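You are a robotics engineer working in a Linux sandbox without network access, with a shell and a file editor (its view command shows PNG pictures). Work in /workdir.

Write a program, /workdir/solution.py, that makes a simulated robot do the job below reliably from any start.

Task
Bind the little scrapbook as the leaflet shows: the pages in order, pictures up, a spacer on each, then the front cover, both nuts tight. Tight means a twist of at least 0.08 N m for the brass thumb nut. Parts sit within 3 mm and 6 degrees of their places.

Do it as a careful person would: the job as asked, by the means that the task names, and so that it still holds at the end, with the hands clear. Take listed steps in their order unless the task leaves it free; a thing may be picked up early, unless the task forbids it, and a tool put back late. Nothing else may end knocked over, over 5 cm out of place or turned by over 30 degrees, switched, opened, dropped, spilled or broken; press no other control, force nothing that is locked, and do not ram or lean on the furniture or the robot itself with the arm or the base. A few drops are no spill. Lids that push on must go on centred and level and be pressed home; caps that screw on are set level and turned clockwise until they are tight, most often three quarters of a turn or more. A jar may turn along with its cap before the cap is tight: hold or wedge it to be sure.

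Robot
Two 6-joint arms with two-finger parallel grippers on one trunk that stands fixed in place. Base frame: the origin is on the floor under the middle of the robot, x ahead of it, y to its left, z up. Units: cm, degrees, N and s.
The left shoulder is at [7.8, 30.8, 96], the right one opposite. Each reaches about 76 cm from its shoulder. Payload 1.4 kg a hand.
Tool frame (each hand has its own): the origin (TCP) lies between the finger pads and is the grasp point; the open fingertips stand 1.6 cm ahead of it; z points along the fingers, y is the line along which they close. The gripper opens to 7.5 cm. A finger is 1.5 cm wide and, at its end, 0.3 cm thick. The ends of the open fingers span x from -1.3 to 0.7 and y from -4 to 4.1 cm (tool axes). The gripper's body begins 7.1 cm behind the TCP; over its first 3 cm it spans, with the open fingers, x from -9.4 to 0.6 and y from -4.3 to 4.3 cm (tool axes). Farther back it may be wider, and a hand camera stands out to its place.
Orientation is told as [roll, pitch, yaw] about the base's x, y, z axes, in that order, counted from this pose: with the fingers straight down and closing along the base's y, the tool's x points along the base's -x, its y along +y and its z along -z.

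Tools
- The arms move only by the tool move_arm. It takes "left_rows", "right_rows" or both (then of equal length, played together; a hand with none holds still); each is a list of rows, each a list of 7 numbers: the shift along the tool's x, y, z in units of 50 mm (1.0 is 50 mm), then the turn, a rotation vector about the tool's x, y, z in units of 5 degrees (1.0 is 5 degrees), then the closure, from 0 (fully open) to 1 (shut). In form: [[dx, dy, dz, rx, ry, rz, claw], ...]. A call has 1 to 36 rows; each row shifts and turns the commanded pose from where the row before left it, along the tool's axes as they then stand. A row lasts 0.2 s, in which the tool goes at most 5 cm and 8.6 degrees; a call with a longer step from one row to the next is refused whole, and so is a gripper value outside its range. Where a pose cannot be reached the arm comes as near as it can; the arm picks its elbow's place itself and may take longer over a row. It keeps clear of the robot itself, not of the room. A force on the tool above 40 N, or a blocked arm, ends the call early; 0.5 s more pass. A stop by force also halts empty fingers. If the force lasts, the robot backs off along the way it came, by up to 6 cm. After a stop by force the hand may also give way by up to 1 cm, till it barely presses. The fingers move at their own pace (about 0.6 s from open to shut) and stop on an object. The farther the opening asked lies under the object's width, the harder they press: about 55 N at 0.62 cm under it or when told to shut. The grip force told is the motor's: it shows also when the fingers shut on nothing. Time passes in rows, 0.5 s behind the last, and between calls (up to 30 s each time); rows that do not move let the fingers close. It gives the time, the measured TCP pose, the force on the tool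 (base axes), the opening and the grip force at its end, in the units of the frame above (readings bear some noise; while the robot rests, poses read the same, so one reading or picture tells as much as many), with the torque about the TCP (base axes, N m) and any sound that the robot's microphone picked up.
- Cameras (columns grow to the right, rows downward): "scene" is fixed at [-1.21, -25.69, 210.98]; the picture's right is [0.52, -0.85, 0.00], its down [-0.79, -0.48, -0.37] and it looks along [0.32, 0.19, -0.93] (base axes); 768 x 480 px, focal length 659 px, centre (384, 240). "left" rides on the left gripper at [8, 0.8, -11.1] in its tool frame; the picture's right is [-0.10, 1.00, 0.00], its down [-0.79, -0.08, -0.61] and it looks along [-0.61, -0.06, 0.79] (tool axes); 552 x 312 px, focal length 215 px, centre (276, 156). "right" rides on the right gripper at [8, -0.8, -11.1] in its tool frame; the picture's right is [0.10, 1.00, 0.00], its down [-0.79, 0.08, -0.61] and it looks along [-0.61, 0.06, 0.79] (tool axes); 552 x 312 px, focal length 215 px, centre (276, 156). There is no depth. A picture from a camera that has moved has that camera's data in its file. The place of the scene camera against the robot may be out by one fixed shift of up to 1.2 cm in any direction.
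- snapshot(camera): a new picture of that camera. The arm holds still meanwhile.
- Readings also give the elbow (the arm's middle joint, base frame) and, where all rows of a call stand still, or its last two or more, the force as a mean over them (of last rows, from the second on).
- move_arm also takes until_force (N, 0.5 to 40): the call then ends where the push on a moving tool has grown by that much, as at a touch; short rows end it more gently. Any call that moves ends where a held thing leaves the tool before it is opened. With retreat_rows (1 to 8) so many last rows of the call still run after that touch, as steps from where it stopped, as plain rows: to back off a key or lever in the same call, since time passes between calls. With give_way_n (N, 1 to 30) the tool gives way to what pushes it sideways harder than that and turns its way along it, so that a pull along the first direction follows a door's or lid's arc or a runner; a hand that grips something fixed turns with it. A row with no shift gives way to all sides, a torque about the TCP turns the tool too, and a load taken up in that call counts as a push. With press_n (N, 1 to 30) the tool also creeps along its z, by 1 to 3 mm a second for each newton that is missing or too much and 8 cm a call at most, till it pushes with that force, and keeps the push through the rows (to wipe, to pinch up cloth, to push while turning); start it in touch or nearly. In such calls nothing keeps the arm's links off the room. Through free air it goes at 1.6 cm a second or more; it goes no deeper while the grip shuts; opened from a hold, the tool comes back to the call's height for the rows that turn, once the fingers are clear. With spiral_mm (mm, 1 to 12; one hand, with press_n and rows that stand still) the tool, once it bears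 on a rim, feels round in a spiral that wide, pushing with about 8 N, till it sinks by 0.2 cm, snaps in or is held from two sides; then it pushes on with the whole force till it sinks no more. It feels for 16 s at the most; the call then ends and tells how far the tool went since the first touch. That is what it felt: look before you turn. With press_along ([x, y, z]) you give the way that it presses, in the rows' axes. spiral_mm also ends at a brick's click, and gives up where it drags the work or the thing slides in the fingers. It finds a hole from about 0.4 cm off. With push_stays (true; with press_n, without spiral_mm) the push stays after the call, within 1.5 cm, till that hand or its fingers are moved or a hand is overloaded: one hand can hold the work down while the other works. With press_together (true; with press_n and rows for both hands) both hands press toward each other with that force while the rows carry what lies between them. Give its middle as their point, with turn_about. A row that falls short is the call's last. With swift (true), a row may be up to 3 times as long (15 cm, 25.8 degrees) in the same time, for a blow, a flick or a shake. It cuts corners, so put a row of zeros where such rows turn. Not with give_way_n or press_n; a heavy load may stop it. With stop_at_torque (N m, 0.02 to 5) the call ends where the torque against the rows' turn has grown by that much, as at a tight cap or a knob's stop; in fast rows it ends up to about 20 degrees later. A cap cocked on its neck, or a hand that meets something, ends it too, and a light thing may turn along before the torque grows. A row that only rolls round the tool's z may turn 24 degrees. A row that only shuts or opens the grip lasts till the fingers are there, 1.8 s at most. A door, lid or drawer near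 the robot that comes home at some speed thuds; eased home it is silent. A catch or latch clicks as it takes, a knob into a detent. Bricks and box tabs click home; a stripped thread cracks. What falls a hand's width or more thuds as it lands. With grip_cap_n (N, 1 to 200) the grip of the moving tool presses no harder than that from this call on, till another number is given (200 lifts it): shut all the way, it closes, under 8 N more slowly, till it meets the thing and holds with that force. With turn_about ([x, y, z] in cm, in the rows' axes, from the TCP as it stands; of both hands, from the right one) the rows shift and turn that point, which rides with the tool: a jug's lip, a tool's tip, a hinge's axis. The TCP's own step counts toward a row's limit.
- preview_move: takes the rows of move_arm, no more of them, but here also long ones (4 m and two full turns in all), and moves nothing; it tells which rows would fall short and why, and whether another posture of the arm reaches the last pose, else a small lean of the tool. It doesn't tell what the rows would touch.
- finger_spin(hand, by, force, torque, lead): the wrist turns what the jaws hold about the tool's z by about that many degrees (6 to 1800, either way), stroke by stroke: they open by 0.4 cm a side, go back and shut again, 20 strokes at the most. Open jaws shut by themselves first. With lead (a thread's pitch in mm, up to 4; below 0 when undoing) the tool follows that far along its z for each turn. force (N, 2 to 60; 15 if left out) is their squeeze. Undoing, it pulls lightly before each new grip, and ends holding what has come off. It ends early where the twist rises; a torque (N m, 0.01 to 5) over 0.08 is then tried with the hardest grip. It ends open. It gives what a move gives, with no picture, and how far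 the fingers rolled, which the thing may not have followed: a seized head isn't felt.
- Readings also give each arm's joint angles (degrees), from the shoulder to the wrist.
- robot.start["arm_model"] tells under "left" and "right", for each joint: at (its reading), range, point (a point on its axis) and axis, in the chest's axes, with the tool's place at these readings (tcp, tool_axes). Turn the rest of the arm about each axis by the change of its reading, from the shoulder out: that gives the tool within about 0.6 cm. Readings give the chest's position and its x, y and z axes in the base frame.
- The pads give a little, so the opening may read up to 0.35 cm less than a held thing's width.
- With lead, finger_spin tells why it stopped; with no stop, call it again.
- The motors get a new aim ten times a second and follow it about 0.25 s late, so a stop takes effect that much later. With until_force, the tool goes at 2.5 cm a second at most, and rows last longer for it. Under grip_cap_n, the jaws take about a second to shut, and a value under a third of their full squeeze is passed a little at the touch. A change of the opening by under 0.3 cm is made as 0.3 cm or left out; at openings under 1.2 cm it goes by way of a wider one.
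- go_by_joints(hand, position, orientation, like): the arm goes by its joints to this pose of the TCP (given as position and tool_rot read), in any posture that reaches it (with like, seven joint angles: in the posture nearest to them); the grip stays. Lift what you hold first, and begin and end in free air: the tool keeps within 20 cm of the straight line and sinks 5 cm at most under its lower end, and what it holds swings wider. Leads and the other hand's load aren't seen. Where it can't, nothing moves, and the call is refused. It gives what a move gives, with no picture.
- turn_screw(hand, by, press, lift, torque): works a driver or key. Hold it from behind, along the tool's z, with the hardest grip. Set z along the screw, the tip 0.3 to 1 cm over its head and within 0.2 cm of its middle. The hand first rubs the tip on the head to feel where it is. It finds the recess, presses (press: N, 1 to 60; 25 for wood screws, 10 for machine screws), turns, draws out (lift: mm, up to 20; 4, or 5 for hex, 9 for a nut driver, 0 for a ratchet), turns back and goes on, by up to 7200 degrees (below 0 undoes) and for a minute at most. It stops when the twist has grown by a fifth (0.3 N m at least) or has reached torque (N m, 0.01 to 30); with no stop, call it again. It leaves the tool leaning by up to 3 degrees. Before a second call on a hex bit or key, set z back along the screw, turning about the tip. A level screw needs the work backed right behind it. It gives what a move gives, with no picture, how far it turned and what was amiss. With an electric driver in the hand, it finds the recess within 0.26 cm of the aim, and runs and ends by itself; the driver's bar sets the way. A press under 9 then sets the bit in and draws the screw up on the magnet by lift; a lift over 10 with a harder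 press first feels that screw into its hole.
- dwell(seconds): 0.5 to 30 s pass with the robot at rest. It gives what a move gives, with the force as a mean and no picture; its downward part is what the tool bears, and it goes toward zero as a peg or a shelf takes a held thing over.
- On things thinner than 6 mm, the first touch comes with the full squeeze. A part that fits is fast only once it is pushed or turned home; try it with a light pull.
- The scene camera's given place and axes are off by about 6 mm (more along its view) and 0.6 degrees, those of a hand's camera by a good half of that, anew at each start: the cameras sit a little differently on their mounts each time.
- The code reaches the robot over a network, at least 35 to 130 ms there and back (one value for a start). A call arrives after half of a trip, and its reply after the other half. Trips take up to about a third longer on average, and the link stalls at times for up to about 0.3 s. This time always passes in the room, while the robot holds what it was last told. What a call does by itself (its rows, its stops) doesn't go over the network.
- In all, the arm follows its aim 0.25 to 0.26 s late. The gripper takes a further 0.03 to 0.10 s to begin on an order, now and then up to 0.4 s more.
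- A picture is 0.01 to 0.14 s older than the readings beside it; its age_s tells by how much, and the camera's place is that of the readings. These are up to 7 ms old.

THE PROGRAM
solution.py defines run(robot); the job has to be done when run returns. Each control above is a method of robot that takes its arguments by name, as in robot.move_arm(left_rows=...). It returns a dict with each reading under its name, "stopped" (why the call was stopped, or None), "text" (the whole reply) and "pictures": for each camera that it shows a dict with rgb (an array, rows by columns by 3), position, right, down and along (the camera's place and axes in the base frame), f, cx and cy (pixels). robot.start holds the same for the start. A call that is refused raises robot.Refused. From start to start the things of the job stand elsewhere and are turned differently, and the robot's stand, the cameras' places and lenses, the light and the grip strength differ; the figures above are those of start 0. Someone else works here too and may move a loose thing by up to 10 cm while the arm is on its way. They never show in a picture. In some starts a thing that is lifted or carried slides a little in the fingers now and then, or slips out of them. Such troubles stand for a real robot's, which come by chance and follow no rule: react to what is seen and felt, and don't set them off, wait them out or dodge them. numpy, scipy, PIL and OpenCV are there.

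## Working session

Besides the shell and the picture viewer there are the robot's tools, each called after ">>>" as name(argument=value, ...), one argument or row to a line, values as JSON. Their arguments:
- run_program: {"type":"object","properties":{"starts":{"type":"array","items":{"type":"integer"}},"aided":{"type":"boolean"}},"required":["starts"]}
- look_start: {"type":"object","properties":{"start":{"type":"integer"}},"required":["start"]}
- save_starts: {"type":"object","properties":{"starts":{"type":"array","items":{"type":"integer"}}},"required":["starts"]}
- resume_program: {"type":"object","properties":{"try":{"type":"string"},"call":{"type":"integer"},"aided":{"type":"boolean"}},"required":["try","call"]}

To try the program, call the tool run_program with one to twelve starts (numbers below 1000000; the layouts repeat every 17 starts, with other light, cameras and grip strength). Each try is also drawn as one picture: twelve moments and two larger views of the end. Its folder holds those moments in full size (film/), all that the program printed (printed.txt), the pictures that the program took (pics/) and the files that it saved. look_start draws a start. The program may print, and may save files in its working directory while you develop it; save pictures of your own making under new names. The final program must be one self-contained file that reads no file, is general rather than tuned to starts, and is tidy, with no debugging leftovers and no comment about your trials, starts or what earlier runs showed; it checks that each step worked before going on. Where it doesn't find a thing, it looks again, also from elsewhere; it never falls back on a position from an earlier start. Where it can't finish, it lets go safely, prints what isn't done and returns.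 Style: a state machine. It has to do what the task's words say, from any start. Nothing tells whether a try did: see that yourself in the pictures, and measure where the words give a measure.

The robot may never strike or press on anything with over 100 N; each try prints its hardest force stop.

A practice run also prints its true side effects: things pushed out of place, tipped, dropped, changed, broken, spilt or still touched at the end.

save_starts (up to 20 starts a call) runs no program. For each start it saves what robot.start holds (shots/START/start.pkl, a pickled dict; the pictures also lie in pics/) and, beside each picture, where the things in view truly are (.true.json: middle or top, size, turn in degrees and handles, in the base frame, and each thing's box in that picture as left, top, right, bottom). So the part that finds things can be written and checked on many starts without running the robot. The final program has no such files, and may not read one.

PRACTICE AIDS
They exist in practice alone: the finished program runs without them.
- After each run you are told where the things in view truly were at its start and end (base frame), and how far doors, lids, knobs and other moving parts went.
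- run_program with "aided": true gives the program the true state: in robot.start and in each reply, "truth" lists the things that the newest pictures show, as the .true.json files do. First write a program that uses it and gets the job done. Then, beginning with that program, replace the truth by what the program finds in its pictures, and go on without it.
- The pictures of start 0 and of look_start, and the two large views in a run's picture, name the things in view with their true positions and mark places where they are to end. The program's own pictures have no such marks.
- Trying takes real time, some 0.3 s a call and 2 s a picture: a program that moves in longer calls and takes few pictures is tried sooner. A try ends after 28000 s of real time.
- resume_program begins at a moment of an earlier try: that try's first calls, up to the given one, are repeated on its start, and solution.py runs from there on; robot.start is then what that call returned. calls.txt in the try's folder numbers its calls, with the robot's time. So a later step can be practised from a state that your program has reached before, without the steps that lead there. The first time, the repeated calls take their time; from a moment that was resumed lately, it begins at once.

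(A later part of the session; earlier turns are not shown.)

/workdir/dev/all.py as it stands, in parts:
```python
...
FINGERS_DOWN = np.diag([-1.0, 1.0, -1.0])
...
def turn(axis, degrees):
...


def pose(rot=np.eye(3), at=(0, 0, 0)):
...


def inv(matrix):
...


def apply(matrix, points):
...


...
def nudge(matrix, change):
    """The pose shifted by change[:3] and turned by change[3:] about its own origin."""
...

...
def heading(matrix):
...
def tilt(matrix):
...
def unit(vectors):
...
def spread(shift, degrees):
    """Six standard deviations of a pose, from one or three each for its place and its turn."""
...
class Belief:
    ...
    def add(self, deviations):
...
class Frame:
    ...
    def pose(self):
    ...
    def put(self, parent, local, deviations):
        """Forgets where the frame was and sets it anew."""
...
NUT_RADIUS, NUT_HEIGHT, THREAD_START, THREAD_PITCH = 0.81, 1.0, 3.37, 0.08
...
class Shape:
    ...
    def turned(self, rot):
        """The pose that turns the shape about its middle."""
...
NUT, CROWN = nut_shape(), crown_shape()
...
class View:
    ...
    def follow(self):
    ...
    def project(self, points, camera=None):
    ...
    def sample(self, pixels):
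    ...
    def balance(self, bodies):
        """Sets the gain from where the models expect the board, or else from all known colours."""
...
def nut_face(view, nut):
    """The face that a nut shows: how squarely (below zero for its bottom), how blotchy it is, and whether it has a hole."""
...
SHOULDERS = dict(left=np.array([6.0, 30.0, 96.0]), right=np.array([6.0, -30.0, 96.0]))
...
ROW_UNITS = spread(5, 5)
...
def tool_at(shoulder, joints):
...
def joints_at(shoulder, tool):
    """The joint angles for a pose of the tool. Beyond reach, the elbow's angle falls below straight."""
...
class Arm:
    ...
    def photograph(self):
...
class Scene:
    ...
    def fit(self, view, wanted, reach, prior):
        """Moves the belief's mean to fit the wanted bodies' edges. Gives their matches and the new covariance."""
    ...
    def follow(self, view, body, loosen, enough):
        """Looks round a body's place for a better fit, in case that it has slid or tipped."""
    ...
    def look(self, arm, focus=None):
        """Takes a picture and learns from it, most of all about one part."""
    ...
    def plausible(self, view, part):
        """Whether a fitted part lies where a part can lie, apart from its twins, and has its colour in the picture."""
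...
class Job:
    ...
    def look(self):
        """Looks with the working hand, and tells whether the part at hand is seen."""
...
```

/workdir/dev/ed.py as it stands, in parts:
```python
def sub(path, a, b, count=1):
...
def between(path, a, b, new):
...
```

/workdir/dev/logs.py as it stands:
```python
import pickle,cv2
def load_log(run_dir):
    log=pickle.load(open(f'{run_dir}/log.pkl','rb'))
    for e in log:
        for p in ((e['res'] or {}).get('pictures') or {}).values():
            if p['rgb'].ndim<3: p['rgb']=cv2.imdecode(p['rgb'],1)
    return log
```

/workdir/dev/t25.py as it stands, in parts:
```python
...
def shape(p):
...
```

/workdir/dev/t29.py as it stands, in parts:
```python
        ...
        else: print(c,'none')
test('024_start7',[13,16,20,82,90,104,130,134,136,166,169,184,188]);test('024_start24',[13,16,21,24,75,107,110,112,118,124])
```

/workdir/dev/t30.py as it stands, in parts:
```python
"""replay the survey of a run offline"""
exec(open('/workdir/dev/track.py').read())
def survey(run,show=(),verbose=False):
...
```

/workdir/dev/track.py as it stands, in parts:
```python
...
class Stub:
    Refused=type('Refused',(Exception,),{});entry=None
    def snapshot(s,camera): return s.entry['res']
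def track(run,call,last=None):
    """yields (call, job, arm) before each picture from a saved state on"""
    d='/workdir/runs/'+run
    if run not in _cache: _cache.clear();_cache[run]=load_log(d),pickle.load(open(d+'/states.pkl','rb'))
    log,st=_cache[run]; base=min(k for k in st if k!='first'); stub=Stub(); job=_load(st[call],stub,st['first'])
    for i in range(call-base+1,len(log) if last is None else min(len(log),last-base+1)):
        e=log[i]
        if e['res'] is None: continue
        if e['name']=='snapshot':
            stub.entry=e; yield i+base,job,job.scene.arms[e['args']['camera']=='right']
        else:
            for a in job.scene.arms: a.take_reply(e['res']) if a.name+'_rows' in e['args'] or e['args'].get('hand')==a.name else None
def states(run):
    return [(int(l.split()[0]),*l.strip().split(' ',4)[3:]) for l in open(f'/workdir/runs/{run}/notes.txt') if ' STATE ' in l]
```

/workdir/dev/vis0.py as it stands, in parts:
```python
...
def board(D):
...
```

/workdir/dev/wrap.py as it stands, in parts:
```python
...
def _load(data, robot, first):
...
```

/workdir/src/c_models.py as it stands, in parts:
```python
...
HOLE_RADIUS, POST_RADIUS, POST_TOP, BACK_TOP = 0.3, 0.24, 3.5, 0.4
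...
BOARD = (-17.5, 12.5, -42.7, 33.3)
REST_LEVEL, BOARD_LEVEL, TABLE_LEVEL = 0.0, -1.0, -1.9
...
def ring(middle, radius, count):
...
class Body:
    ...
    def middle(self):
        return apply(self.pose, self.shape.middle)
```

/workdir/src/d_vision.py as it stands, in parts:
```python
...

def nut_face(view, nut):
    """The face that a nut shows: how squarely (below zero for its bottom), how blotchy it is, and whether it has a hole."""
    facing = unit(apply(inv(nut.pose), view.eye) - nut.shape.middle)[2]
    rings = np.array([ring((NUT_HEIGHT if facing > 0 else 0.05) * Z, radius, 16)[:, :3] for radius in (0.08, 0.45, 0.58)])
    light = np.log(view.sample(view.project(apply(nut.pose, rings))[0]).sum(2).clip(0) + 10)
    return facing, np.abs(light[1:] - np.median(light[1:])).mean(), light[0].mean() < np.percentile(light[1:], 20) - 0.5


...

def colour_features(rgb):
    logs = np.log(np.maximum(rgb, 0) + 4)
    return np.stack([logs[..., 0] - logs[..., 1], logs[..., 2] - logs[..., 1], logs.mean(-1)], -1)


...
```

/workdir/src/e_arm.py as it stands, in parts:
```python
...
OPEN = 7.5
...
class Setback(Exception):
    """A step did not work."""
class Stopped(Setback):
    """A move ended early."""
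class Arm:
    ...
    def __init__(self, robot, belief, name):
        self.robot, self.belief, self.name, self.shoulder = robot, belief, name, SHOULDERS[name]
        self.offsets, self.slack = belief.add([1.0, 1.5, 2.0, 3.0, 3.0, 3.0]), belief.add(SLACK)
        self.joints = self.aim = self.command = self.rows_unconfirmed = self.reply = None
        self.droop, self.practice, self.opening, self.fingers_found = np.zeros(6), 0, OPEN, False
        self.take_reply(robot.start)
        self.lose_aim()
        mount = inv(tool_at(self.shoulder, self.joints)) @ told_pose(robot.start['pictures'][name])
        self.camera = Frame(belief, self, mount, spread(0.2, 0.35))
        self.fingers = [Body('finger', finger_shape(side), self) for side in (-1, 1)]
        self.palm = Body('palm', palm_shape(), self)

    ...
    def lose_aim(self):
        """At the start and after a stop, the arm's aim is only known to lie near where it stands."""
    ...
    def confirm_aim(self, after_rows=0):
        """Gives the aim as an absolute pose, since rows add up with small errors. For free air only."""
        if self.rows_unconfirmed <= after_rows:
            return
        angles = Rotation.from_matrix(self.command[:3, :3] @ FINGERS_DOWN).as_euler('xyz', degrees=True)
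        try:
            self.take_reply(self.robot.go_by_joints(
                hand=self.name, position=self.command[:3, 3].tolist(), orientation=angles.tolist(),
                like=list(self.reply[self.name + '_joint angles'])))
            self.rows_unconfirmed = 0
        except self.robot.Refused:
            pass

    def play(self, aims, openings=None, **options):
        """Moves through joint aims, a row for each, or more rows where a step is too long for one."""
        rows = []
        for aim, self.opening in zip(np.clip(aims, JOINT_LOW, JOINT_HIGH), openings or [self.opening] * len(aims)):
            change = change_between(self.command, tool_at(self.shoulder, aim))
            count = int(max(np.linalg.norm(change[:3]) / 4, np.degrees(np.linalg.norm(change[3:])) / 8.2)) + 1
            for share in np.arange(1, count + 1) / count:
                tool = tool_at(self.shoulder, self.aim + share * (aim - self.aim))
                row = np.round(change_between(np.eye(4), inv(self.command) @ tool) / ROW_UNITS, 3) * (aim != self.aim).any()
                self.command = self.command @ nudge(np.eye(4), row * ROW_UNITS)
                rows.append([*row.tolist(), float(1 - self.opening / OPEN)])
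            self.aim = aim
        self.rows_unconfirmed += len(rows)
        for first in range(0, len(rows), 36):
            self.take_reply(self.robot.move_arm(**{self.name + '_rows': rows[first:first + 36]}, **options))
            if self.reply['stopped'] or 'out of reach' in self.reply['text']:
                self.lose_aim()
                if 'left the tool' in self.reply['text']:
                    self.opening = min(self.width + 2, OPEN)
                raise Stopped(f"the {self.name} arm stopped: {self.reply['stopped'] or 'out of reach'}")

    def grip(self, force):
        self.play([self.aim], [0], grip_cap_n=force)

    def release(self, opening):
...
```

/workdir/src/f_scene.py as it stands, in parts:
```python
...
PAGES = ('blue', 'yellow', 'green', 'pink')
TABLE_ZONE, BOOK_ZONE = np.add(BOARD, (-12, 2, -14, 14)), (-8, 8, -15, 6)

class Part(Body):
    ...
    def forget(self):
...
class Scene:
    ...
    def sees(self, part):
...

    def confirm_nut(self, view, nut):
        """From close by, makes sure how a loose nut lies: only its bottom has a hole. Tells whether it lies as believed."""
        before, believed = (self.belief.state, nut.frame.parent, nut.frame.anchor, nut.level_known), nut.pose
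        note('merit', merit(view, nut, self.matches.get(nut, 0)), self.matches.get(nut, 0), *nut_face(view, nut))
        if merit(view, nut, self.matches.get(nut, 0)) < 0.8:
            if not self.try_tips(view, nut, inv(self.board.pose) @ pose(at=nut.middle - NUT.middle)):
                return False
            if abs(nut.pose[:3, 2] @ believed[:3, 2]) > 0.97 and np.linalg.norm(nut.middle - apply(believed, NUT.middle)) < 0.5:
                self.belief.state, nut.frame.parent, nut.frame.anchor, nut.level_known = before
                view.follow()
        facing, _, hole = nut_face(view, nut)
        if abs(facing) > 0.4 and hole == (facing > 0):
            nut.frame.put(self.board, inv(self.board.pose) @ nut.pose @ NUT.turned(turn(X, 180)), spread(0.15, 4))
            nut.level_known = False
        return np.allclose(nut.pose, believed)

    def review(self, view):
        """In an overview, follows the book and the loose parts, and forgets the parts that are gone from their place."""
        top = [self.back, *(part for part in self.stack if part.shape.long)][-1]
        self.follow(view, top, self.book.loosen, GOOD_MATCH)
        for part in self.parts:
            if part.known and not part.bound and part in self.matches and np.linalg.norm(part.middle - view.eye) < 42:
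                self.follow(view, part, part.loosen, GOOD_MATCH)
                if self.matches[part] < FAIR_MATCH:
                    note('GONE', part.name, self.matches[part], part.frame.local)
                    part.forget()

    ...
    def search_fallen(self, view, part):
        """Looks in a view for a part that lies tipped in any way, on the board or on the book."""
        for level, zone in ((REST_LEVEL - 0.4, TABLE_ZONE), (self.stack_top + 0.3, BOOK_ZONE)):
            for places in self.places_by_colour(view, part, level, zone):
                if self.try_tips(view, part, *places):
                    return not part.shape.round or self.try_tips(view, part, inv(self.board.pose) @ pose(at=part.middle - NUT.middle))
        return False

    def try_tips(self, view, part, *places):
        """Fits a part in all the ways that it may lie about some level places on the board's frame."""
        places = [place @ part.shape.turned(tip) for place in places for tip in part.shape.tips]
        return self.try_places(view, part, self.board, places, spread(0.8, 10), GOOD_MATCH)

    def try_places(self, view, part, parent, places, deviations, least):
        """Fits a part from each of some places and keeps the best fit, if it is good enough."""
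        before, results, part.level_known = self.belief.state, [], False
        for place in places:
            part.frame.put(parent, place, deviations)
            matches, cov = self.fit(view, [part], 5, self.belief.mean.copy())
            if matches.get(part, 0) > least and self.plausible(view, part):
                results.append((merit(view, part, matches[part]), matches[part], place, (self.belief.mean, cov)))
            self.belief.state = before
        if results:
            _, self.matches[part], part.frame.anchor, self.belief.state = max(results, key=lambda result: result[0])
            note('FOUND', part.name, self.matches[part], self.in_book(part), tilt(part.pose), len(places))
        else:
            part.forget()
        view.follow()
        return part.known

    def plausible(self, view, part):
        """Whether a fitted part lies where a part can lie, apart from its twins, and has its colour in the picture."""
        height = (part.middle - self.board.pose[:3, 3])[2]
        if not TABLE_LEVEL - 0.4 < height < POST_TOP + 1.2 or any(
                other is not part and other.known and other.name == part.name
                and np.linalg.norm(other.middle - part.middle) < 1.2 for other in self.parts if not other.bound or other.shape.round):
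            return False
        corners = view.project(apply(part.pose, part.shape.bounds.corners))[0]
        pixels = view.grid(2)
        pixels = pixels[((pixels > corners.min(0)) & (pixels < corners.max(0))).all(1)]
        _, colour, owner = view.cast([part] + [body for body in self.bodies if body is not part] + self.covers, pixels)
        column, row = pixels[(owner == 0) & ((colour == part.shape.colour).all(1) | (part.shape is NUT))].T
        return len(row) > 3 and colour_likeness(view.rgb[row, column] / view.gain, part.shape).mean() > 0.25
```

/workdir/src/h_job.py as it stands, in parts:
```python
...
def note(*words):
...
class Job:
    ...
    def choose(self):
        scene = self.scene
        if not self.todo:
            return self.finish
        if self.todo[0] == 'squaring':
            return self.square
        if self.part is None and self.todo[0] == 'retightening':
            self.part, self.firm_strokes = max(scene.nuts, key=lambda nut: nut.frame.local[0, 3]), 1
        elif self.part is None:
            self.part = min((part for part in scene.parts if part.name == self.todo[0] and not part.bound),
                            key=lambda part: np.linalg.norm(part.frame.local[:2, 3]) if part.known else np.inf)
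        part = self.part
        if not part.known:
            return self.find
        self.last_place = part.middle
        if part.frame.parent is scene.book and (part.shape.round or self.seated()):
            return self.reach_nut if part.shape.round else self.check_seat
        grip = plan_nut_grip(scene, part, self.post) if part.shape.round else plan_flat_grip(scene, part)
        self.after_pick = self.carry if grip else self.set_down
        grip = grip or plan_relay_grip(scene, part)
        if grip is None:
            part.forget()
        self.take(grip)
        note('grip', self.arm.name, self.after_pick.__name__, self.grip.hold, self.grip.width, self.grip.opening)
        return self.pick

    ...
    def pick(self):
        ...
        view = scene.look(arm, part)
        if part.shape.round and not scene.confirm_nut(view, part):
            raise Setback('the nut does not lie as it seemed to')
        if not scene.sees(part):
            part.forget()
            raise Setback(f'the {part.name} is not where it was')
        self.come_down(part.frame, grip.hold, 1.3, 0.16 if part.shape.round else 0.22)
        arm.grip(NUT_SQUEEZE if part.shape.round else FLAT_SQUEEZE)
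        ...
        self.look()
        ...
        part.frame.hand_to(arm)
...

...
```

View /workdir/v/a.png

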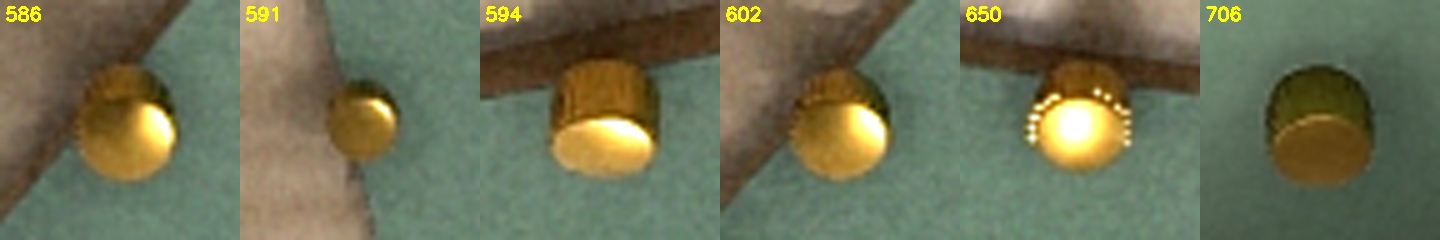

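```bash
cd /workdir; cat > dev/t31.py <<'EOF'
exec(open('/workdir/dev/track.py').read())
def step(view,nut,a=0.62,b=0.25):
    eye = unit(apply(inv(nut.pose), view.eye) - nut.shape.middle)
    out=np.array([turn(Z,t)@unit(eye*(1,1,0)) for t in range(-45,46,15)])
    h=NUT_HEIGHT if eye[2]>0 else 0.05
    pts=np.array([a*out+h*Z,NUT_RADIUS*out+(h-b*np.sign(eye[2]))*Z])
    l=np.log(view.sample(view.project(apply(nut.pose,pts))[0]).sum(2).clip(0)+10)
    return np.median(l[0]-l[1])*(1 if abs(nut.pose[2,2])>.6 else -1)
rows=[]
for run in ['024_start7','024_start24','025_start41','025_start58','026_start200025','026_start200030','026_start200034']:
    d='/workdir/runs/'+run;log=load_log(d);st=pickle.load(open(d+'/states.pkl','rb'));keys=sorted(k for k in st if k!='first')
    calls=sorted({int(l.split()[0]) for l in open(d+'/notes.txt') if ' merit ' in l or ' face ' in l or ('STATE choose nut' in l)})
    for c in calls:
        if log[c]['name']!='snapshot': continue
        try:
          if c in keys:
            stub=Stub();stub.entry=log[c];job=_load(st[c],stub,st['first']);sc=job.scene;arm=sc.arms[log[c]['args']['camera']=='right'];view=arm.photograph();view.balance(sc.bodies+sc.covers)
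          else:
            for cc,job,arm in track(run,max(k for k in keys if k<c),c):
                sc=job.scene;view=sc.look(arm,job.part)
        except Setback: continue
        nut=job.part
        if not nut.known or nut.frame.parent is not sc.board: continue
        t=log[c]['res']['truth'];t=t['things'] if isinstance(t,dict) else t
        t=[x for x in t if 'nut' in x['name'] and np.linalg.norm(np.array(x['centre'])-nut.middle)<3]
        if not t: continue
        side=45<t[0]['tilt']<135;hd=(t[0]['yaw']+90)%180
        place=inv(sc.board.pose)@pose(at=nut.middle-NUT.middle);out=[]
        for tip in NUT.tips:
            before=sc.belief.state
            nut.frame.put(sc.board,place@NUT.turned(tip),spread(0.8,10))
            m,cov=sc.fit(view,[nut],5,sc.belief.mean.copy())
            T=nut.frame.local;a=T[:3,2];tl=min(tilt(T),180-tilt(T))
            ok=(tl>72 and abs((np.degrees(np.arctan2(a[1],a[0]))-hd+90)%180-90)<22) if side else tl<17
            if m.get(nut,0)>.55 and sc.plausible(view,nut): out.append((ok,m[nut],nut_face(view,nut)[1],step(view,nut),step(view,nut,.68,.17),tl,T[2,3]+a[2]*.525))
            sc.belief.state=before;view.follow()
        rows.append((run,c,side,np.linalg.norm(nut.middle-view.eye),np.array(out)))
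pickle.dump(rows,open('/tmp/nutrows.pkl','wb'))
EOF
python dev/t31.py; cat > dev/t32.py <<'EOF'
import pickle,numpy as np
rows=[r for r in pickle.load(open('/tmp/nutrows.pkl','rb')) if len(r[4])]
print(len(rows),'side',sum(r[2] for r in rows),'no true fit',[(r[0][-6:],r[1]) for r in rows if not r[4][:,0].any()])
rows=[r for r in rows if r[4][:,0].any() and not r[4][:,0].all()]
for wb,ws,k,cap,ps in [(0,0,3,1,0),(.6,0,3,1,0),(.3,0,3,1,.05),(0,.3,3,.6,0),(0,.3,4,.6,0),(0,.5,4,.4,0),(.3,.3,3,.6,0),(.3,.3,4,.6,0),(.3,.3,4,.6,.05),(.3,.5,4,.4,.05),(.2,.3,4,.6,.05)]:
    mar=[]
    for r in rows:
        o=r[4];s=o[:,1]-wb*o[:,2]+ws*np.clip(o[:,k],-.2,cap)-.25*((o[:,5]>15)&(o[:,5]<75))-ps*(o[:,5]>45)
        mar.append(s[o[:,0]>0].max()-s[o[:,0]==0].max())
    mar=np.array(mar);print(wb,ws,k,cap,ps,'wrong',[(r[0][-2:],r[1],int(r[2]),round(r[3]),round(float(m),2)) for r,m in zip(rows,mar) if m<0.0],'p10',np.percentile(mar,10).round(2))
EOF
python dev/t32.py | tr -d "'" | cut -c1-260
```

```text
86 side 20 no true fit [(tart58, 139), (200025, 702)]
0 0 3 1 0 wrong [(24, 124, 1, 27, -0.01), (24, 129, 1, 27, -0.36), (41, 97, 0, 17, -0.08), (41, 151, 1, 26, -0.05), (25, 642, 0, 18, -0.42), (25, 650, 0, 19, -0.02)] p10 0.02
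0.6 0 3 1 0 wrong [(24, 124, 1, 27, -0.03), (24, 129, 1, 27, -0.48), (25, 586, 0, 19, -0.03), (25, 602, 0, 19, -0.04), (25, 618, 0, 19, -0.04), (25, 634, 0, 19, -0.03), (25, 642, 0, 18, -0.52), (25, 650, 0, 19, -0.1)] p10 0.02
0.3 0 3 1 0.05 wrong [(24, 124, 1, 27, -0.02), (24, 129, 1, 27, -0.42), (41, 151, 1, 26, -0.02), (25, 642, 0, 18, -0.42), (25, 650, 0, 19, -0.01)] p10 0.03
0 0.3 3 0.6 0 wrong [(24, 124, 1, 27, -0.01), (24, 129, 1, 27, -0.2), (24, 140, 1, 27, -0.04), (41, 97, 0, 17, -0.18), (25, 586, 0, 19, -0.04), (25, 642, 0, 18, -0.42), (25, 650, 0, 19, -0.02)] p10 0.06
0 0.3 4 0.6 0 wrong [(24, 129, 1, 27, -0.2), (24, 140, 1, 27, -0.03), (41, 97, 0, 17, -0.22), (25, 586, 0, 19, -0.0), (25, 642, 0, 18, -0.42), (25, 650, 0, 19, -0.02)] p10 0.09
0 0.5 4 0.4 0 wrong [(24, 124, 1, 27, -0.01), (24, 129, 1, 27, -0.09), (24, 140, 1, 27, -0.07), (41, 97, 0, 17, -0.28), (25, 586, 0, 19, -0.09), (25, 642, 0, 18, -0.42), (25, 650, 0, 19, -0.02)] p10 0.08
0.3 0.3 3 0.6 0 wrong [(24, 129, 1, 27, -0.26), (24, 140, 1, 27, -0.04), (41, 97, 0, 17, -0.13), (25, 586, 0, 19, -0.12), (25, 618, 0, 19, -0.03), (25, 642, 0, 18, -0.47), (25, 650, 0, 19, -0.06)] p10 0.07
0.3 0.3 4 0.6 0 wrong [(24, 129, 1, 27, -0.26), (24, 140, 1, 27, -0.03), (41, 97, 0, 17, -0.18), (25, 586, 0, 19, -0.08), (25, 642, 0, 18, -0.47), (25, 650, 0, 19, -0.06)] p10 0.11
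0.3 0.3 4 0.6 0.05 wrong [(24, 129, 1, 27, -0.26), (24, 140, 1, 27, -0.03), (41, 97, 0, 17, -0.13), (25, 586, 0, 19, -0.03), (25, 642, 0, 18, -0.42), (25, 650, 0, 19, -0.01)] p10 0.08
0.3 0.5 4 0.4 0.05 wrong [(24, 129, 1, 27, -0.15), (24, 140, 1, 27, -0.07), (41, 97, 0, 17, -0.19), (25, 586, 0, 19, -0.12), (25, 642, 0, 18, -0.42), (25, 650, 0, 19, -0.01)] p10 0.07
0.2 0.3 4 0.6 0.05 wrong [(24, 129, 1, 27, -0.24), (24, 140, 1, 27, -0.03), (41, 97, 0, 17, -0.14), (25, 586, 0, 19, -0.01), (25, 642, 0, 18, -0.4)] p10 0.08
```

```bash
cd /workdir; python - <<'EOF'
exec(open('/workdir/dev/ed.py').read())
between('d_vision.py',"def nut_face","def colour_features",'''def shows_wrong_face(view, nut):
    """Whether the face that a nut shows belies its pose: only its bottom has a hole."""
    facing = unit(apply(inv(nut.pose), view.eye) - nut.shape.middle)[2]
    rings = np.array([ring((NUT_HEIGHT if facing > 0 else 0.05) * Z, radius, 16)[:, :3] for radius in (0.08, 0.52)])
    inner, outer = view.sample(view.project(apply(nut.pose, rings))[0]).sum(2)
    return abs(facing) > 0.4 and (inner.mean() < 0.6 * np.percentile(outer, 20)) == (facing > 0)


def merit(body, match):
    """How good a fit is. A nut's outline fits several slants, but it seldom lies tipped."""
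    slant = min(tilt(body.pose), 180 - tilt(body.pose))
    return match - body.shape.round * (0 if slant < 15 else 0.05 if slant > 75 else 0.25)


''')
between('f_scene.py',"    def confirm_nut","    def review",'''    def confirm(self, view, part):
        """From close by, makes sure how a part lies, as other ways may have fitted from afar. Tells whether it lies as believed."""
        believed, match, frame = part.pose, self.matches.get(part, 0), part.frame
        before, needed = (self.belief.state, frame.parent, frame.anchor, part.level_known), merit(part, match) + 0.1
        note('merit', match, needed)
        if needed < 0.92:
            found = self.try_tips(view, part, *self.level_places(part))
            change = np.abs(apply(part.pose, np.outer((0, 1), Z)) - apply(believed, np.outer((0, 1), Z))).max()
            if match > part.shape.least_match and (not found or change < 0.25 or merit(part, self.matches[part]) < needed):
                self.belief.state, frame.parent, frame.anchor, part.level_known = before
                view.follow()
        if part.known and part.shape.round and shows_wrong_face(view, part):
            frame.put(self.board, inv(self.board.pose) @ part.pose @ NUT.turned(turn(X, 180)), spread(0.15, 4))
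            part.level_known = False
        return part.known and np.allclose(part.pose, believed)

''')
sub('f_scene.py',"return not part.shape.round or self.try_tips(view, part, inv(self.board.pose) @ pose(at=part.middle - NUT.middle))","return self.try_tips(view, part, *self.level_places(part))")
sub('f_scene.py',"    def try_tips(",'''    def level_places(self, part):
        """The level poses on the board's frame that have the part's middle and, either way round, its heading."""
        place = inv(self.board.pose) @ pose(turn(Z, heading(part.pose)), part.middle) @ pose(at=-part.shape.middle)
        return [place @ part.shape.turned(turn(Z, half)) for half in ((0, 180) if part.shape.long else (0,))]

    def try_tips(''')
sub('f_scene.py',"merit(view, part, matches[part])","merit(part, matches[part])")
sub('f_scene.py',"TABLE_ZONE, BOOK_ZONE = np.add(BOARD, (-12, 2, -14, 14))","TABLE_ZONE, BOOK_ZONE = np.add(BOARD, (-12, -1, -14, 14))")
between('f_scene.py',"    def plausible","        corners = view.project",'''    def plausible(self, view, part):
        """Whether a fitted part lies where a part can lie, apart from its twins, and has its colour in the picture."""
        out, _, height = apply(inv(self.board.pose), part.middle)
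        twins = [other for other in self.parts if other.known and other.name == part.name and (other.shape.round or not other.bound)]
        if (out > TABLE_ZONE[1] or not TABLE_LEVEL - 0.4 < height < POST_TOP + 1.2 or self.cradle.gap(part.middle + 0.3 * Z) < 0.25
                or any(other is not part and np.linalg.norm(other.middle - part.middle) < 1.2 for other in twins)):
            return False
''')
open('src/c_models.py','w').write(open('src/c_models.py').read().rstrip('\n') if False else open('old/src_ctx4/c_models.py').read()) if False else None
sub('c_models.py',"""        return apply(self.pose, self.shape.middle)
""","""        return apply(self.pose, self.shape.middle)

    def gap(self, point):
        \"\"\"About how far a point lies outside the body.\"\"\"
        local = apply(inv(self.pose), point)
        return min((solid.normals @ local - solid.offsets).max() for solid in self.shape.solids)
""")
sub('h_job.py',"""        if part.shape.round and not scene.confirm_nut(view, part):
            raise Setback('the nut does not lie as it seemed to')
        if not scene.sees(part):
            part.forget()
            raise Setback(f'the {part.name} is not where it was')
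""","""        if not scene.confirm(view, part):
            raise Setback(f'the {part.name} does not lie as it seemed to')
""")
sub('h_job.py',"key=lambda part: np.linalg.norm(part.frame.local[:2, 3]) if part.known else np.inf)","key=lambda part: (not part.known, not part.level_known, np.linalg.norm(part.frame.local[:2, 3])))")
# lost grip
sub('e_arm.py',"""            if self.reply['stopped'] or 'out of reach' in self.reply['text']:
                self.lose_aim()
                if 'left the tool' in self.reply['text']:
                    self.opening = min(self.width + 2, OPEN)
                raise Stopped(f"the {self.name} arm stopped: {self.reply['stopped'] or 'out of reach'}")

    def grip(self, force):
        self.play([self.aim], [0], grip_cap_n=force)
""","""            stopped = self.reply['stopped'] or 'out of reach' in self.reply['text'] and 'out of reach'
            if stopped:
                self.lose_aim()
            self.check_hold()
            if stopped:
                raise Stopped(f'the {self.name} arm stopped: {stopped}')

    def check_hold(self):
        \"\"\"Opens at once when a held thing is gone, lest the fingers shut on something else.\"\"\"
        if self.opening > 0:
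            self.held_width = None
        elif self.held_width is None:
            self.held_width = self.width
        elif self.width < self.held_width - 0.4 or self.reply[self.name + '_finger_force'] < 1.5:
            self.play([self.aim], [min(self.held_width + 1.4, OPEN)])
            raise Setback(f'the {self.name} hand has lost its hold')

    def grip(self, force):
        self.play([self.aim], [0], grip_cap_n=force)
""")
sub('e_arm.py',"self.joints = self.aim = self.command = self.rows_unconfirmed = self.reply = None","self.joints = self.aim = self.command = self.rows_unconfirmed = self.reply = self.held_width = None")
sub('e_arm.py',"""            self.rows_unconfirmed = 0
        except self.robot.Refused:
            pass
""","""        except self.robot.Refused:
            return
        self.rows_unconfirmed = 0
        self.check_hold()
""")
EOF
wc -l src/c_models.py; python dev/tr.py 026_start200030 316 372 "front|back" | cut -c1-150 | sed 's/back 54.5 -10.[01] 77.1//' | grep -v -E "shut|lifted"
```

```text
235 src/c_models.py
319 442s holes [0.01 -0.33 3.60] 0.01 0.99 0.30 | front 54.6 -10.3 79.2 y-90 t1 back 54.6 -10.0 77.1 y-90 t0
321 445s holes [-0.05 -0.13 4.43] 0.02 0.97 -0.10 | front 54.5 -10.1 80.0 y-90 t1 back 54.6 -10.0 77.1 y-90 t0
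323 448s holes [-0.16 0.03 3.83] 0.01 1.00 0.00 | front 54.4 -10.0 79.4 y-89 t1 back 54.6 -10.0 77.1 y-90 t0
325 450s holes [-0.32 -0.04 3.51] 0.02 1.00 -0.20 | front 54.3 -10.1 79.1 y-89 t0 back 54.6 -10.0 77.1 y-90 t0
327 453s holes [-0.24 -0.00 3.68] 0.02 1.00 0.40 | front 54.4 -10.0 79.2 y-89 t0 back 54.6 -10.0 77.1 y-90 t0
329 456s holes [-0.25 -0.06 3.87] 0.01 1.00 0.00 | front 54.4 -10.1 79.4 y-89 t0 back 54.6 -10.0 77.1 y-90 t0
331 458s holes [0.01 0.06 3.69] 0.00 1.00 0.20 | front 54.6 -9.9 79.2 y-89 t1 back 54.6 -10.0 77.1 y-90 t0
331 458s push 1.09 | front 54.6 -9.9 79.2 y-89 t1 back 54.6 -10.0 77.1 y-90 t0
333 460s holes [0.10 0.11 3.44] 0.02 1.00 4.30 | front 54.7 -9.9 79.0 y-89 t1 back 54.6 -10.0 77.1 y-90 t0
335 463s holes [-0.02 0.08 3.85] 0.01 1.00 0.40 | front 54.6 -9.9 79.4 y-89 t1 back 54.6 -10.0 77.1 y-90 t0
335 463s push 1.24 | front 54.6 -9.9 79.4 y-89 t1 back 54.6 -10.0 77.1 y-90 t0
337 465s holes [0.01 0.08 3.37] 0.03 1.00 5.30 | front 54.6 -9.9 78.9 y-89 t1 back 54.6 -10.0 77.1 y-90 t0
339 468s holes [-0.10 -0.10 4.02] 0.00 1.00 0.80 | front 54.5 -10.1 79.6 y-89 t1 back 54.6 -10.0 77.1 y-90 t0
341 470s holes [0.07 -0.13 4.34] 0.04 1.00 1.20 | front 54.6 -10.1 79.9 y-89 t1 back 54.6 -10.0 77.1 y-90 t0
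343 473s holes [-0.09 -0.13 3.95] 0.01 1.00 0.30 | front 54.5 -10.1 79.5 y-89 t1 back 54.6 -10.0 77.1 y-90 t0
345 476s holes [-0.28 -0.01 3.47] 0.02 1.00 -0.90 | front 54.3 -10.0 79.1 y-89 t0 back 54.6 -10.0 77.1 y-90 t0
347 478s holes [-0.26 -0.22 3.46] 0.02 0.97 -0.20 | front 54.3 -10.2 79.1 y-89 t0 back 54.6 -10.0 77.1 y-90 t0
349 481s holes [-0.19 -0.16 3.59] 0.02 1.00 -0.30 | front 54.4 -10.1 79.2 y-90 t1 back 54.6 -10.0 77.1 y-90 t0
351 484s holes [-0.27 -0.19 3.68] 0.01 0.99 0.70 | front 54.3 -10.2 79.2 y-90 t1 back 54.6 -10.0 77.1 y-90 t0
353 486s holes [-0.16 0.08 4.05] 0.00 0.99 0.10 | front 54.4 -9.9 79.6 y-90 t1 back 54.6 -10.0 77.1 y-90 t0
353 486s SETBACK the front cover does not go on the posts | front 54.4 -9.9 79.6 y-90 t1 back 54.6 -10.0 77.1 y-90 t0
361 494s holes [0.24 -0.42 3.90] 0.02 1.00 0.20 | front 54.8 -10.4 79.5 y-90 t1 back 54.6 -10.0 77.1 y-90 t0
363 497s holes [-0.00 -0.12 3.70] 0.00 0.99 0.70 | front 54.6 -10.1 79.3 y-90 t1 back 54.6 -10.0 77.1 y-90 t0
365 500s holes [0.16 -0.03 4.38] 0.04 0.99 -0.10 | front 54.7 -10.0 79.9 y-90 t1 back 54.6 -10.0 77.1 y-90 t0
367 502s holes [0.05 -0.03 4.13] 0.04 0.99 0.40 | front 54.6 -10.0 79.7 y-90 t1 back 54.6 -10.0 77.1 y-90 t0
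369 505s holes [-0.16 0.03 3.75] 0.01 1.00 0.50 | front 54.4 -10.0 79.3 y-89 t1 back 54.6 -10.0 77.1 y-90 t0
371 508s holes [-0.15 -0.05 3.83] 0.00 1.00 0.10 | front 54.4 -10.0 79.4 y-90 t1 back 54.6 -10.0 77.1 y-90 t0
```

```bash
cd /workdir; cat > dev/t33.py <<'EOF'
"""joint residuals of the approach calls"""
exec(open('/workdir/dev/fw.py').read())
def calls(run):
    L=pickle.load(open(f'/workdir/runs/{run}/log.pkl','rb'));cmd={};out=[]
    def meas(r,h): return pose(Rotation.from_euler('xyz', r[h + '_tool_rot'], degrees=True).as_matrix() @ FINGERS_DOWN, r[h + '_position'])
    prev={}
    for c,e in enumerate(L):
        r=e['res'];a=e['args']
        if not r or e['name']=='snapshot': continue
        if e['name']=='go_by_joints': h=a['hand'];cmd[h]=pose(Rotation.from_euler('xyz',a['orientation'],degrees=True).as_matrix()@FINGERS_DOWN,a['position'])
        elif e['name']=='move_arm':
            h='left' if 'left_rows' in a else 'right'
            if h not in cmd: continue
            aims=[joints_at(SHOULDERS[h],cmd[h])]
            for row in a[h+'_rows']: cmd[h]=cmd[h]@nudge(np.eye(4),np.array(row[:6])*ROW_UNITS);aims.append(joints_at(SHOULDERS[h],cmd[h]))
            if r['stopped']: cmd[h]=meas(r,h)
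            out.append(dict(c=c,h=h,aims=np.array(aims),j=joints_at(SHOULDERS[h],meas(r,h)),j0=prev.get(h),f=r[h+'_contact_force'],t=r['time_s'],stopped=r['stopped'],w=r[h+'_width']))
        else: continue
        prev[h]=joints_at(SHOULDERS[h],meas(r,h))
    return out
if __name__=='__main__':
    a,b=int(sys.argv[2]),int(sys.argv[3])
    for o in calls(sys.argv[1]):
        if a<=o['c']<=b and len(o['aims'])==9: print(o['c'],o['h'][0],'j',o['j'].round(1),'res',o['j']-o['aims'][-1],'stroke',(o['aims'][-1]-o['aims'][3]).round(1))
EOF
python dev/t33.py 026_start200030 316 360
```

```text
318 r j [  21.8   65.4   43.9   65.6    2.8 -114.6] res [-0.37 -0.14 -1.04  0.79 -0.74 -0.44] stroke [ 1.2  2.8  3.3 -4.   1.8  1.8]
320 r j [  22.1   63.6   45.8   64.8    3.3 -114.7] res [-0.18 -1.34 -0.06  0.63 -0.64 -0.74] stroke [ 1.2  2.8  3.3 -4.   1.8  1.8]
322 r j [  22.3   64.    46.5   63.8    3.6 -114.4] res [-0.17 -1.16  0.41 -0.   -0.51 -0.41] stroke [ 1.2  2.8  3.3 -3.9  1.8  1.8]
324 r j [  22.    64.3   46.6   63.9    3.8 -114.1] res [-0.36 -0.82  0.44  0.09 -0.41 -0.18] stroke [ 1.2  2.8  3.2 -3.9  1.8  1.8]
326 r j [  22.1   64.7   45.4   64.6    3.7 -114.3] res [-0.2  -0.35 -0.75  0.82 -0.58 -0.48] stroke [ 1.2  2.8  3.2 -3.9  1.8  1.8]
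328 r j [  22.1   64.2   45.9   64.5    3.7 -114.3] res [-0.14 -1.03  0.24  0.53 -0.47 -0.39] stroke [ 1.2  2.8  3.2 -3.9  1.8  1.8]
330 r j [  21.9   64.8   45.2   64.2    4.  -114.3] res [-0.31 -0.29 -0.64  0.45 -0.29 -0.34] stroke [ 1.2  2.8  3.2 -3.9  1.8  1.8]
334 r j [  22.1   64.2   46.    63.8    4.  -114.3] res [-0.15 -0.51 -0.68  0.55 -0.47 -0.4 ] stroke [ 1.2  2.8  3.1 -3.8  1.8  1.8]
338 r j [  22.    64.1   45.8   64.5    4.  -114.3] res [-0.32 -0.49 -1.13  1.18 -0.53 -0.4 ] stroke [ 1.2  2.8  3.1 -3.8  1.8  1.8]
340 r j [  22.    63.5   46.3   63.9    3.8 -114.2] res [-0.33 -1.43  0.07  0.27 -0.45 -0.33] stroke [ 1.2  2.8  3.2 -3.9  1.8  1.8]
342 r j [  22.    63.8   46.6   63.9    3.9 -114. ] res [-0.32 -1.31  0.18  0.25 -0.33 -0.11] stroke [ 1.2  2.8  3.2 -3.9  1.8  1.8]
344 r j [  22.1   64.7   45.7   64.4    3.6 -114.2] res [-0.31 -0.61 -0.27  0.49 -0.46 -0.09] stroke [ 1.2  2.8  3.2 -3.9  1.8  1.8]
346 r j [  21.9   64.5   46.3   64.2    3.7 -114.2] res [-0.27 -0.77  0.52  0.22 -0.51 -0.08] stroke [ 1.2  2.8  3.3 -3.9  1.8  1.8]
348 r j [  21.9   64.2   46.6   63.9    4.  -114.4] res [-0.28 -0.89  0.63  0.12 -0.36 -0.28] stroke [ 1.2  2.8  3.2 -3.9  1.8  1.8]
350 r j [  22.1   63.7   47.1   63.8    3.9 -114.3] res [-0.18 -1.31  1.2  -0.02 -0.39 -0.22] stroke [ 1.2  2.8  3.1 -3.9  1.8  1.8]
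352 r j [  22.2   63.9   46.1   64.2    4.1 -114.5] res [-0.17 -1.23  0.45  0.38 -0.28 -0.36] stroke [ 1.2  2.8  3.2 -3.9  1.8  1.8]
360 r j [  21.5   64.8   44.6   64.9    3.5 -114.4] res [-0.27 -0.84  0.03  0.48 -0.39 -0.31] stroke [ 1.2  2.8  3.4 -4.   1.8  1.8]
```

```bash
cd /workdir; python - <<'EOF'
exec(open('/workdir/dev/t33.py').read().split("if __name__")[0])
for run in ['026_start200030','026_start200034','026_start200025']:
    st=[(int(l.split()[0]),l.split()[3],' '.join(l.split()[4:])) for l in open(f'runs/{run}/notes.txt') if ' STATE ' in l]
    cs=calls(run);print(run)
    for (a,s,p),(b,_,_) in zip(st,st[1:]):
        if s in('thread','set_nut'):
            o=[o for o in cs if a<o['c']<=b and len(o['aims'])==9]
            if len(o)<4: print('  ',a,p[:6],len(o),end=';');continue
            res=np.array([x['j']-x['aims'][-1] for x in o]);h=o[0]['h']
            P=np.array([tool_at(SHOULDERS[h],o[0]['aims'][-1]+r)[:3,3] for r in res])
            print('\n  ',a,p[:6],len(o),h[0],o[-1]['j'].round().astype(int),res.std(0),P.std(0),end='')
    print()
EOF
```

```text
026_start200030

   33 blue p 15 r [24 61 53 52 23 61] [0.09 0.15 0.42 0.28 0.15 0.11] [0.11 0.08 0.18]   86 spacer 2;
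   118 yellow 7 l [-32  65  48  40 -28 -55] [0.09 0.3  0.58 0.26 0.13 0.11] [0.13 0.1  0.22]   156 spacer 2;
   184 green  5 l [-30  65  48  38 -34 -54] [0.1  0.26 0.34 0.28 0.05 0.09] [0.1  0.09 0.17]   220 spacer 2;
   246 pink p 7 l [-32  65  46  40 -26 -53] [0.08 0.21 0.59 0.39 0.12 0.08] [0.07 0.09 0.17]   288 spacer 1;
   317 front  16 r [  22   64   46   64    4 -114] [0.08 0.41 0.64 0.32 0.12 0.16] [0.14 0.07 0.25]
   359 front  9 r [  22   64   45   65    4 -114] [0.07 0.28 0.41 0.3  0.12 0.12] [0.07 0.08 0.21]
   425 nut 12 r [23 65 42 56 20 53] [0.06 0.29 0.6  0.39 0.11 0.11] [0.09 0.07 0.12]
   624 nut 16 r [27 64 41 67 15 75] [0.1  0.41 0.92 0.58 0.1  0.11] [0.09 0.1  0.16]
   662 nut 14 r [26 64 42 66 16 77] [0.14 0.39 0.61 0.36 0.14 0.18] [0.11 0.09 0.13]
   750 nut 16 r [26 68 34 73 16 85] [0.09 0.98 1.03 0.62 0.11 0.19] [0.18 0.11 0.68]
   788 nut 15 r [25 67 35 72 18 84] [0.14 0.22 0.67 0.39 0.13 0.13] [0.12 0.12 0.22]
   894 nut 6 r [24 68 35 72 23 86] [0.09 0.32 0.54 0.43 0.11 0.12] [0.04 0.11 0.13]
026_start200034

   30 blue p 4 l [-34  34 101  38  -9 -55] [0.13 0.23 0.25 0.17 0.16 0.08] [0.01 0.07 0.07]
   63 spacer 4 l [-30  30 107  32 -15 -57] [0.11 0.11 0.26 0.31 0.11 0.08] [0.06 0.03 0.05]   109 yellow 3;   136 spacer 2;   166 spacer 3;   193 green  1;
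   219 spacer 10 r [50 58 57 50 12 36] [0.08 0.22 0.47 0.3  0.15 0.07] [0.05 0.1  0.13]
   271 pink p 4 l [-33  33 102  37 -10 -55] [0.09 0.1  0.28 0.38 0.12 0.14] [0.04 0.04 0.09]
   304 spacer 4 r [50 56 60 47 11 36] [0.09 0.15 0.28 0.28 0.18 0.17] [0.06 0.03 0.04]
   338 front  4 l [-32  32 105  34 -12 -55] [0.12 0.19 0.16 0.21 0.11 0.08] [0.03 0.07 0.07]
   396 nut 4 r [45 57 57 53 26 69] [0.05 0.16 0.3  0.22 0.17 0.12] [0.07 0.05 0.11]   508 nut 2;
026_start200025

   32 blue p 4 l [-33  62  50  56 -16 -55] [0.03 0.18 0.43 0.31 0.12 0.05] [0.02 0.07 0.09]
   64 spacer 9 r [33 59 56 51 18 54] [0.11 0.19 0.33 0.25 0.18 0.09] [0.07 0.06 0.14]
   108 yellow 6 l [-33  62  51  55 -16 -55] [0.04 0.22 0.44 0.28 0.14 0.11] [0.1  0.03 0.12]
   144 spacer 16 r [33 60 53 53 18 55] [0.09 0.2  0.41 0.33 0.12 0.09] [0.1  0.05 0.22]   190 spacer 2;
   242 spacer 4 r [32 56 62 46 21 55] [0.09 0.04 0.08 0.18 0.05 0.13] [0.02 0.09 0.01]
   274 green  4 l [-33  62  51  56 -16 -55] [0.04 0.21 0.36 0.32 0.08 0.13] [0.08 0.02 0.09]
   306 spacer 9 r [33 60 54 52 18 55] [0.06 0.2  0.39 0.33 0.07 0.09] [0.04 0.06 0.16]   352 pink p 2;
   376 spacer 16 r [33 59 55 52 18 55] [0.12 0.19 0.38 0.33 0.24 0.11] [0.07 0.06 0.2 ]   435 front  2;
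   475 nut 6 r [32 66 40 61 18 56] [0.05 0.16 0.43 0.31 0.14 0.09] [0.03 0.06 0.08]
   726 nut 4 r [37 63 46 69 11 89] [0.09 0.11 0.44 0.21 0.14 0.12] [0.11 0.05 0.11]
```

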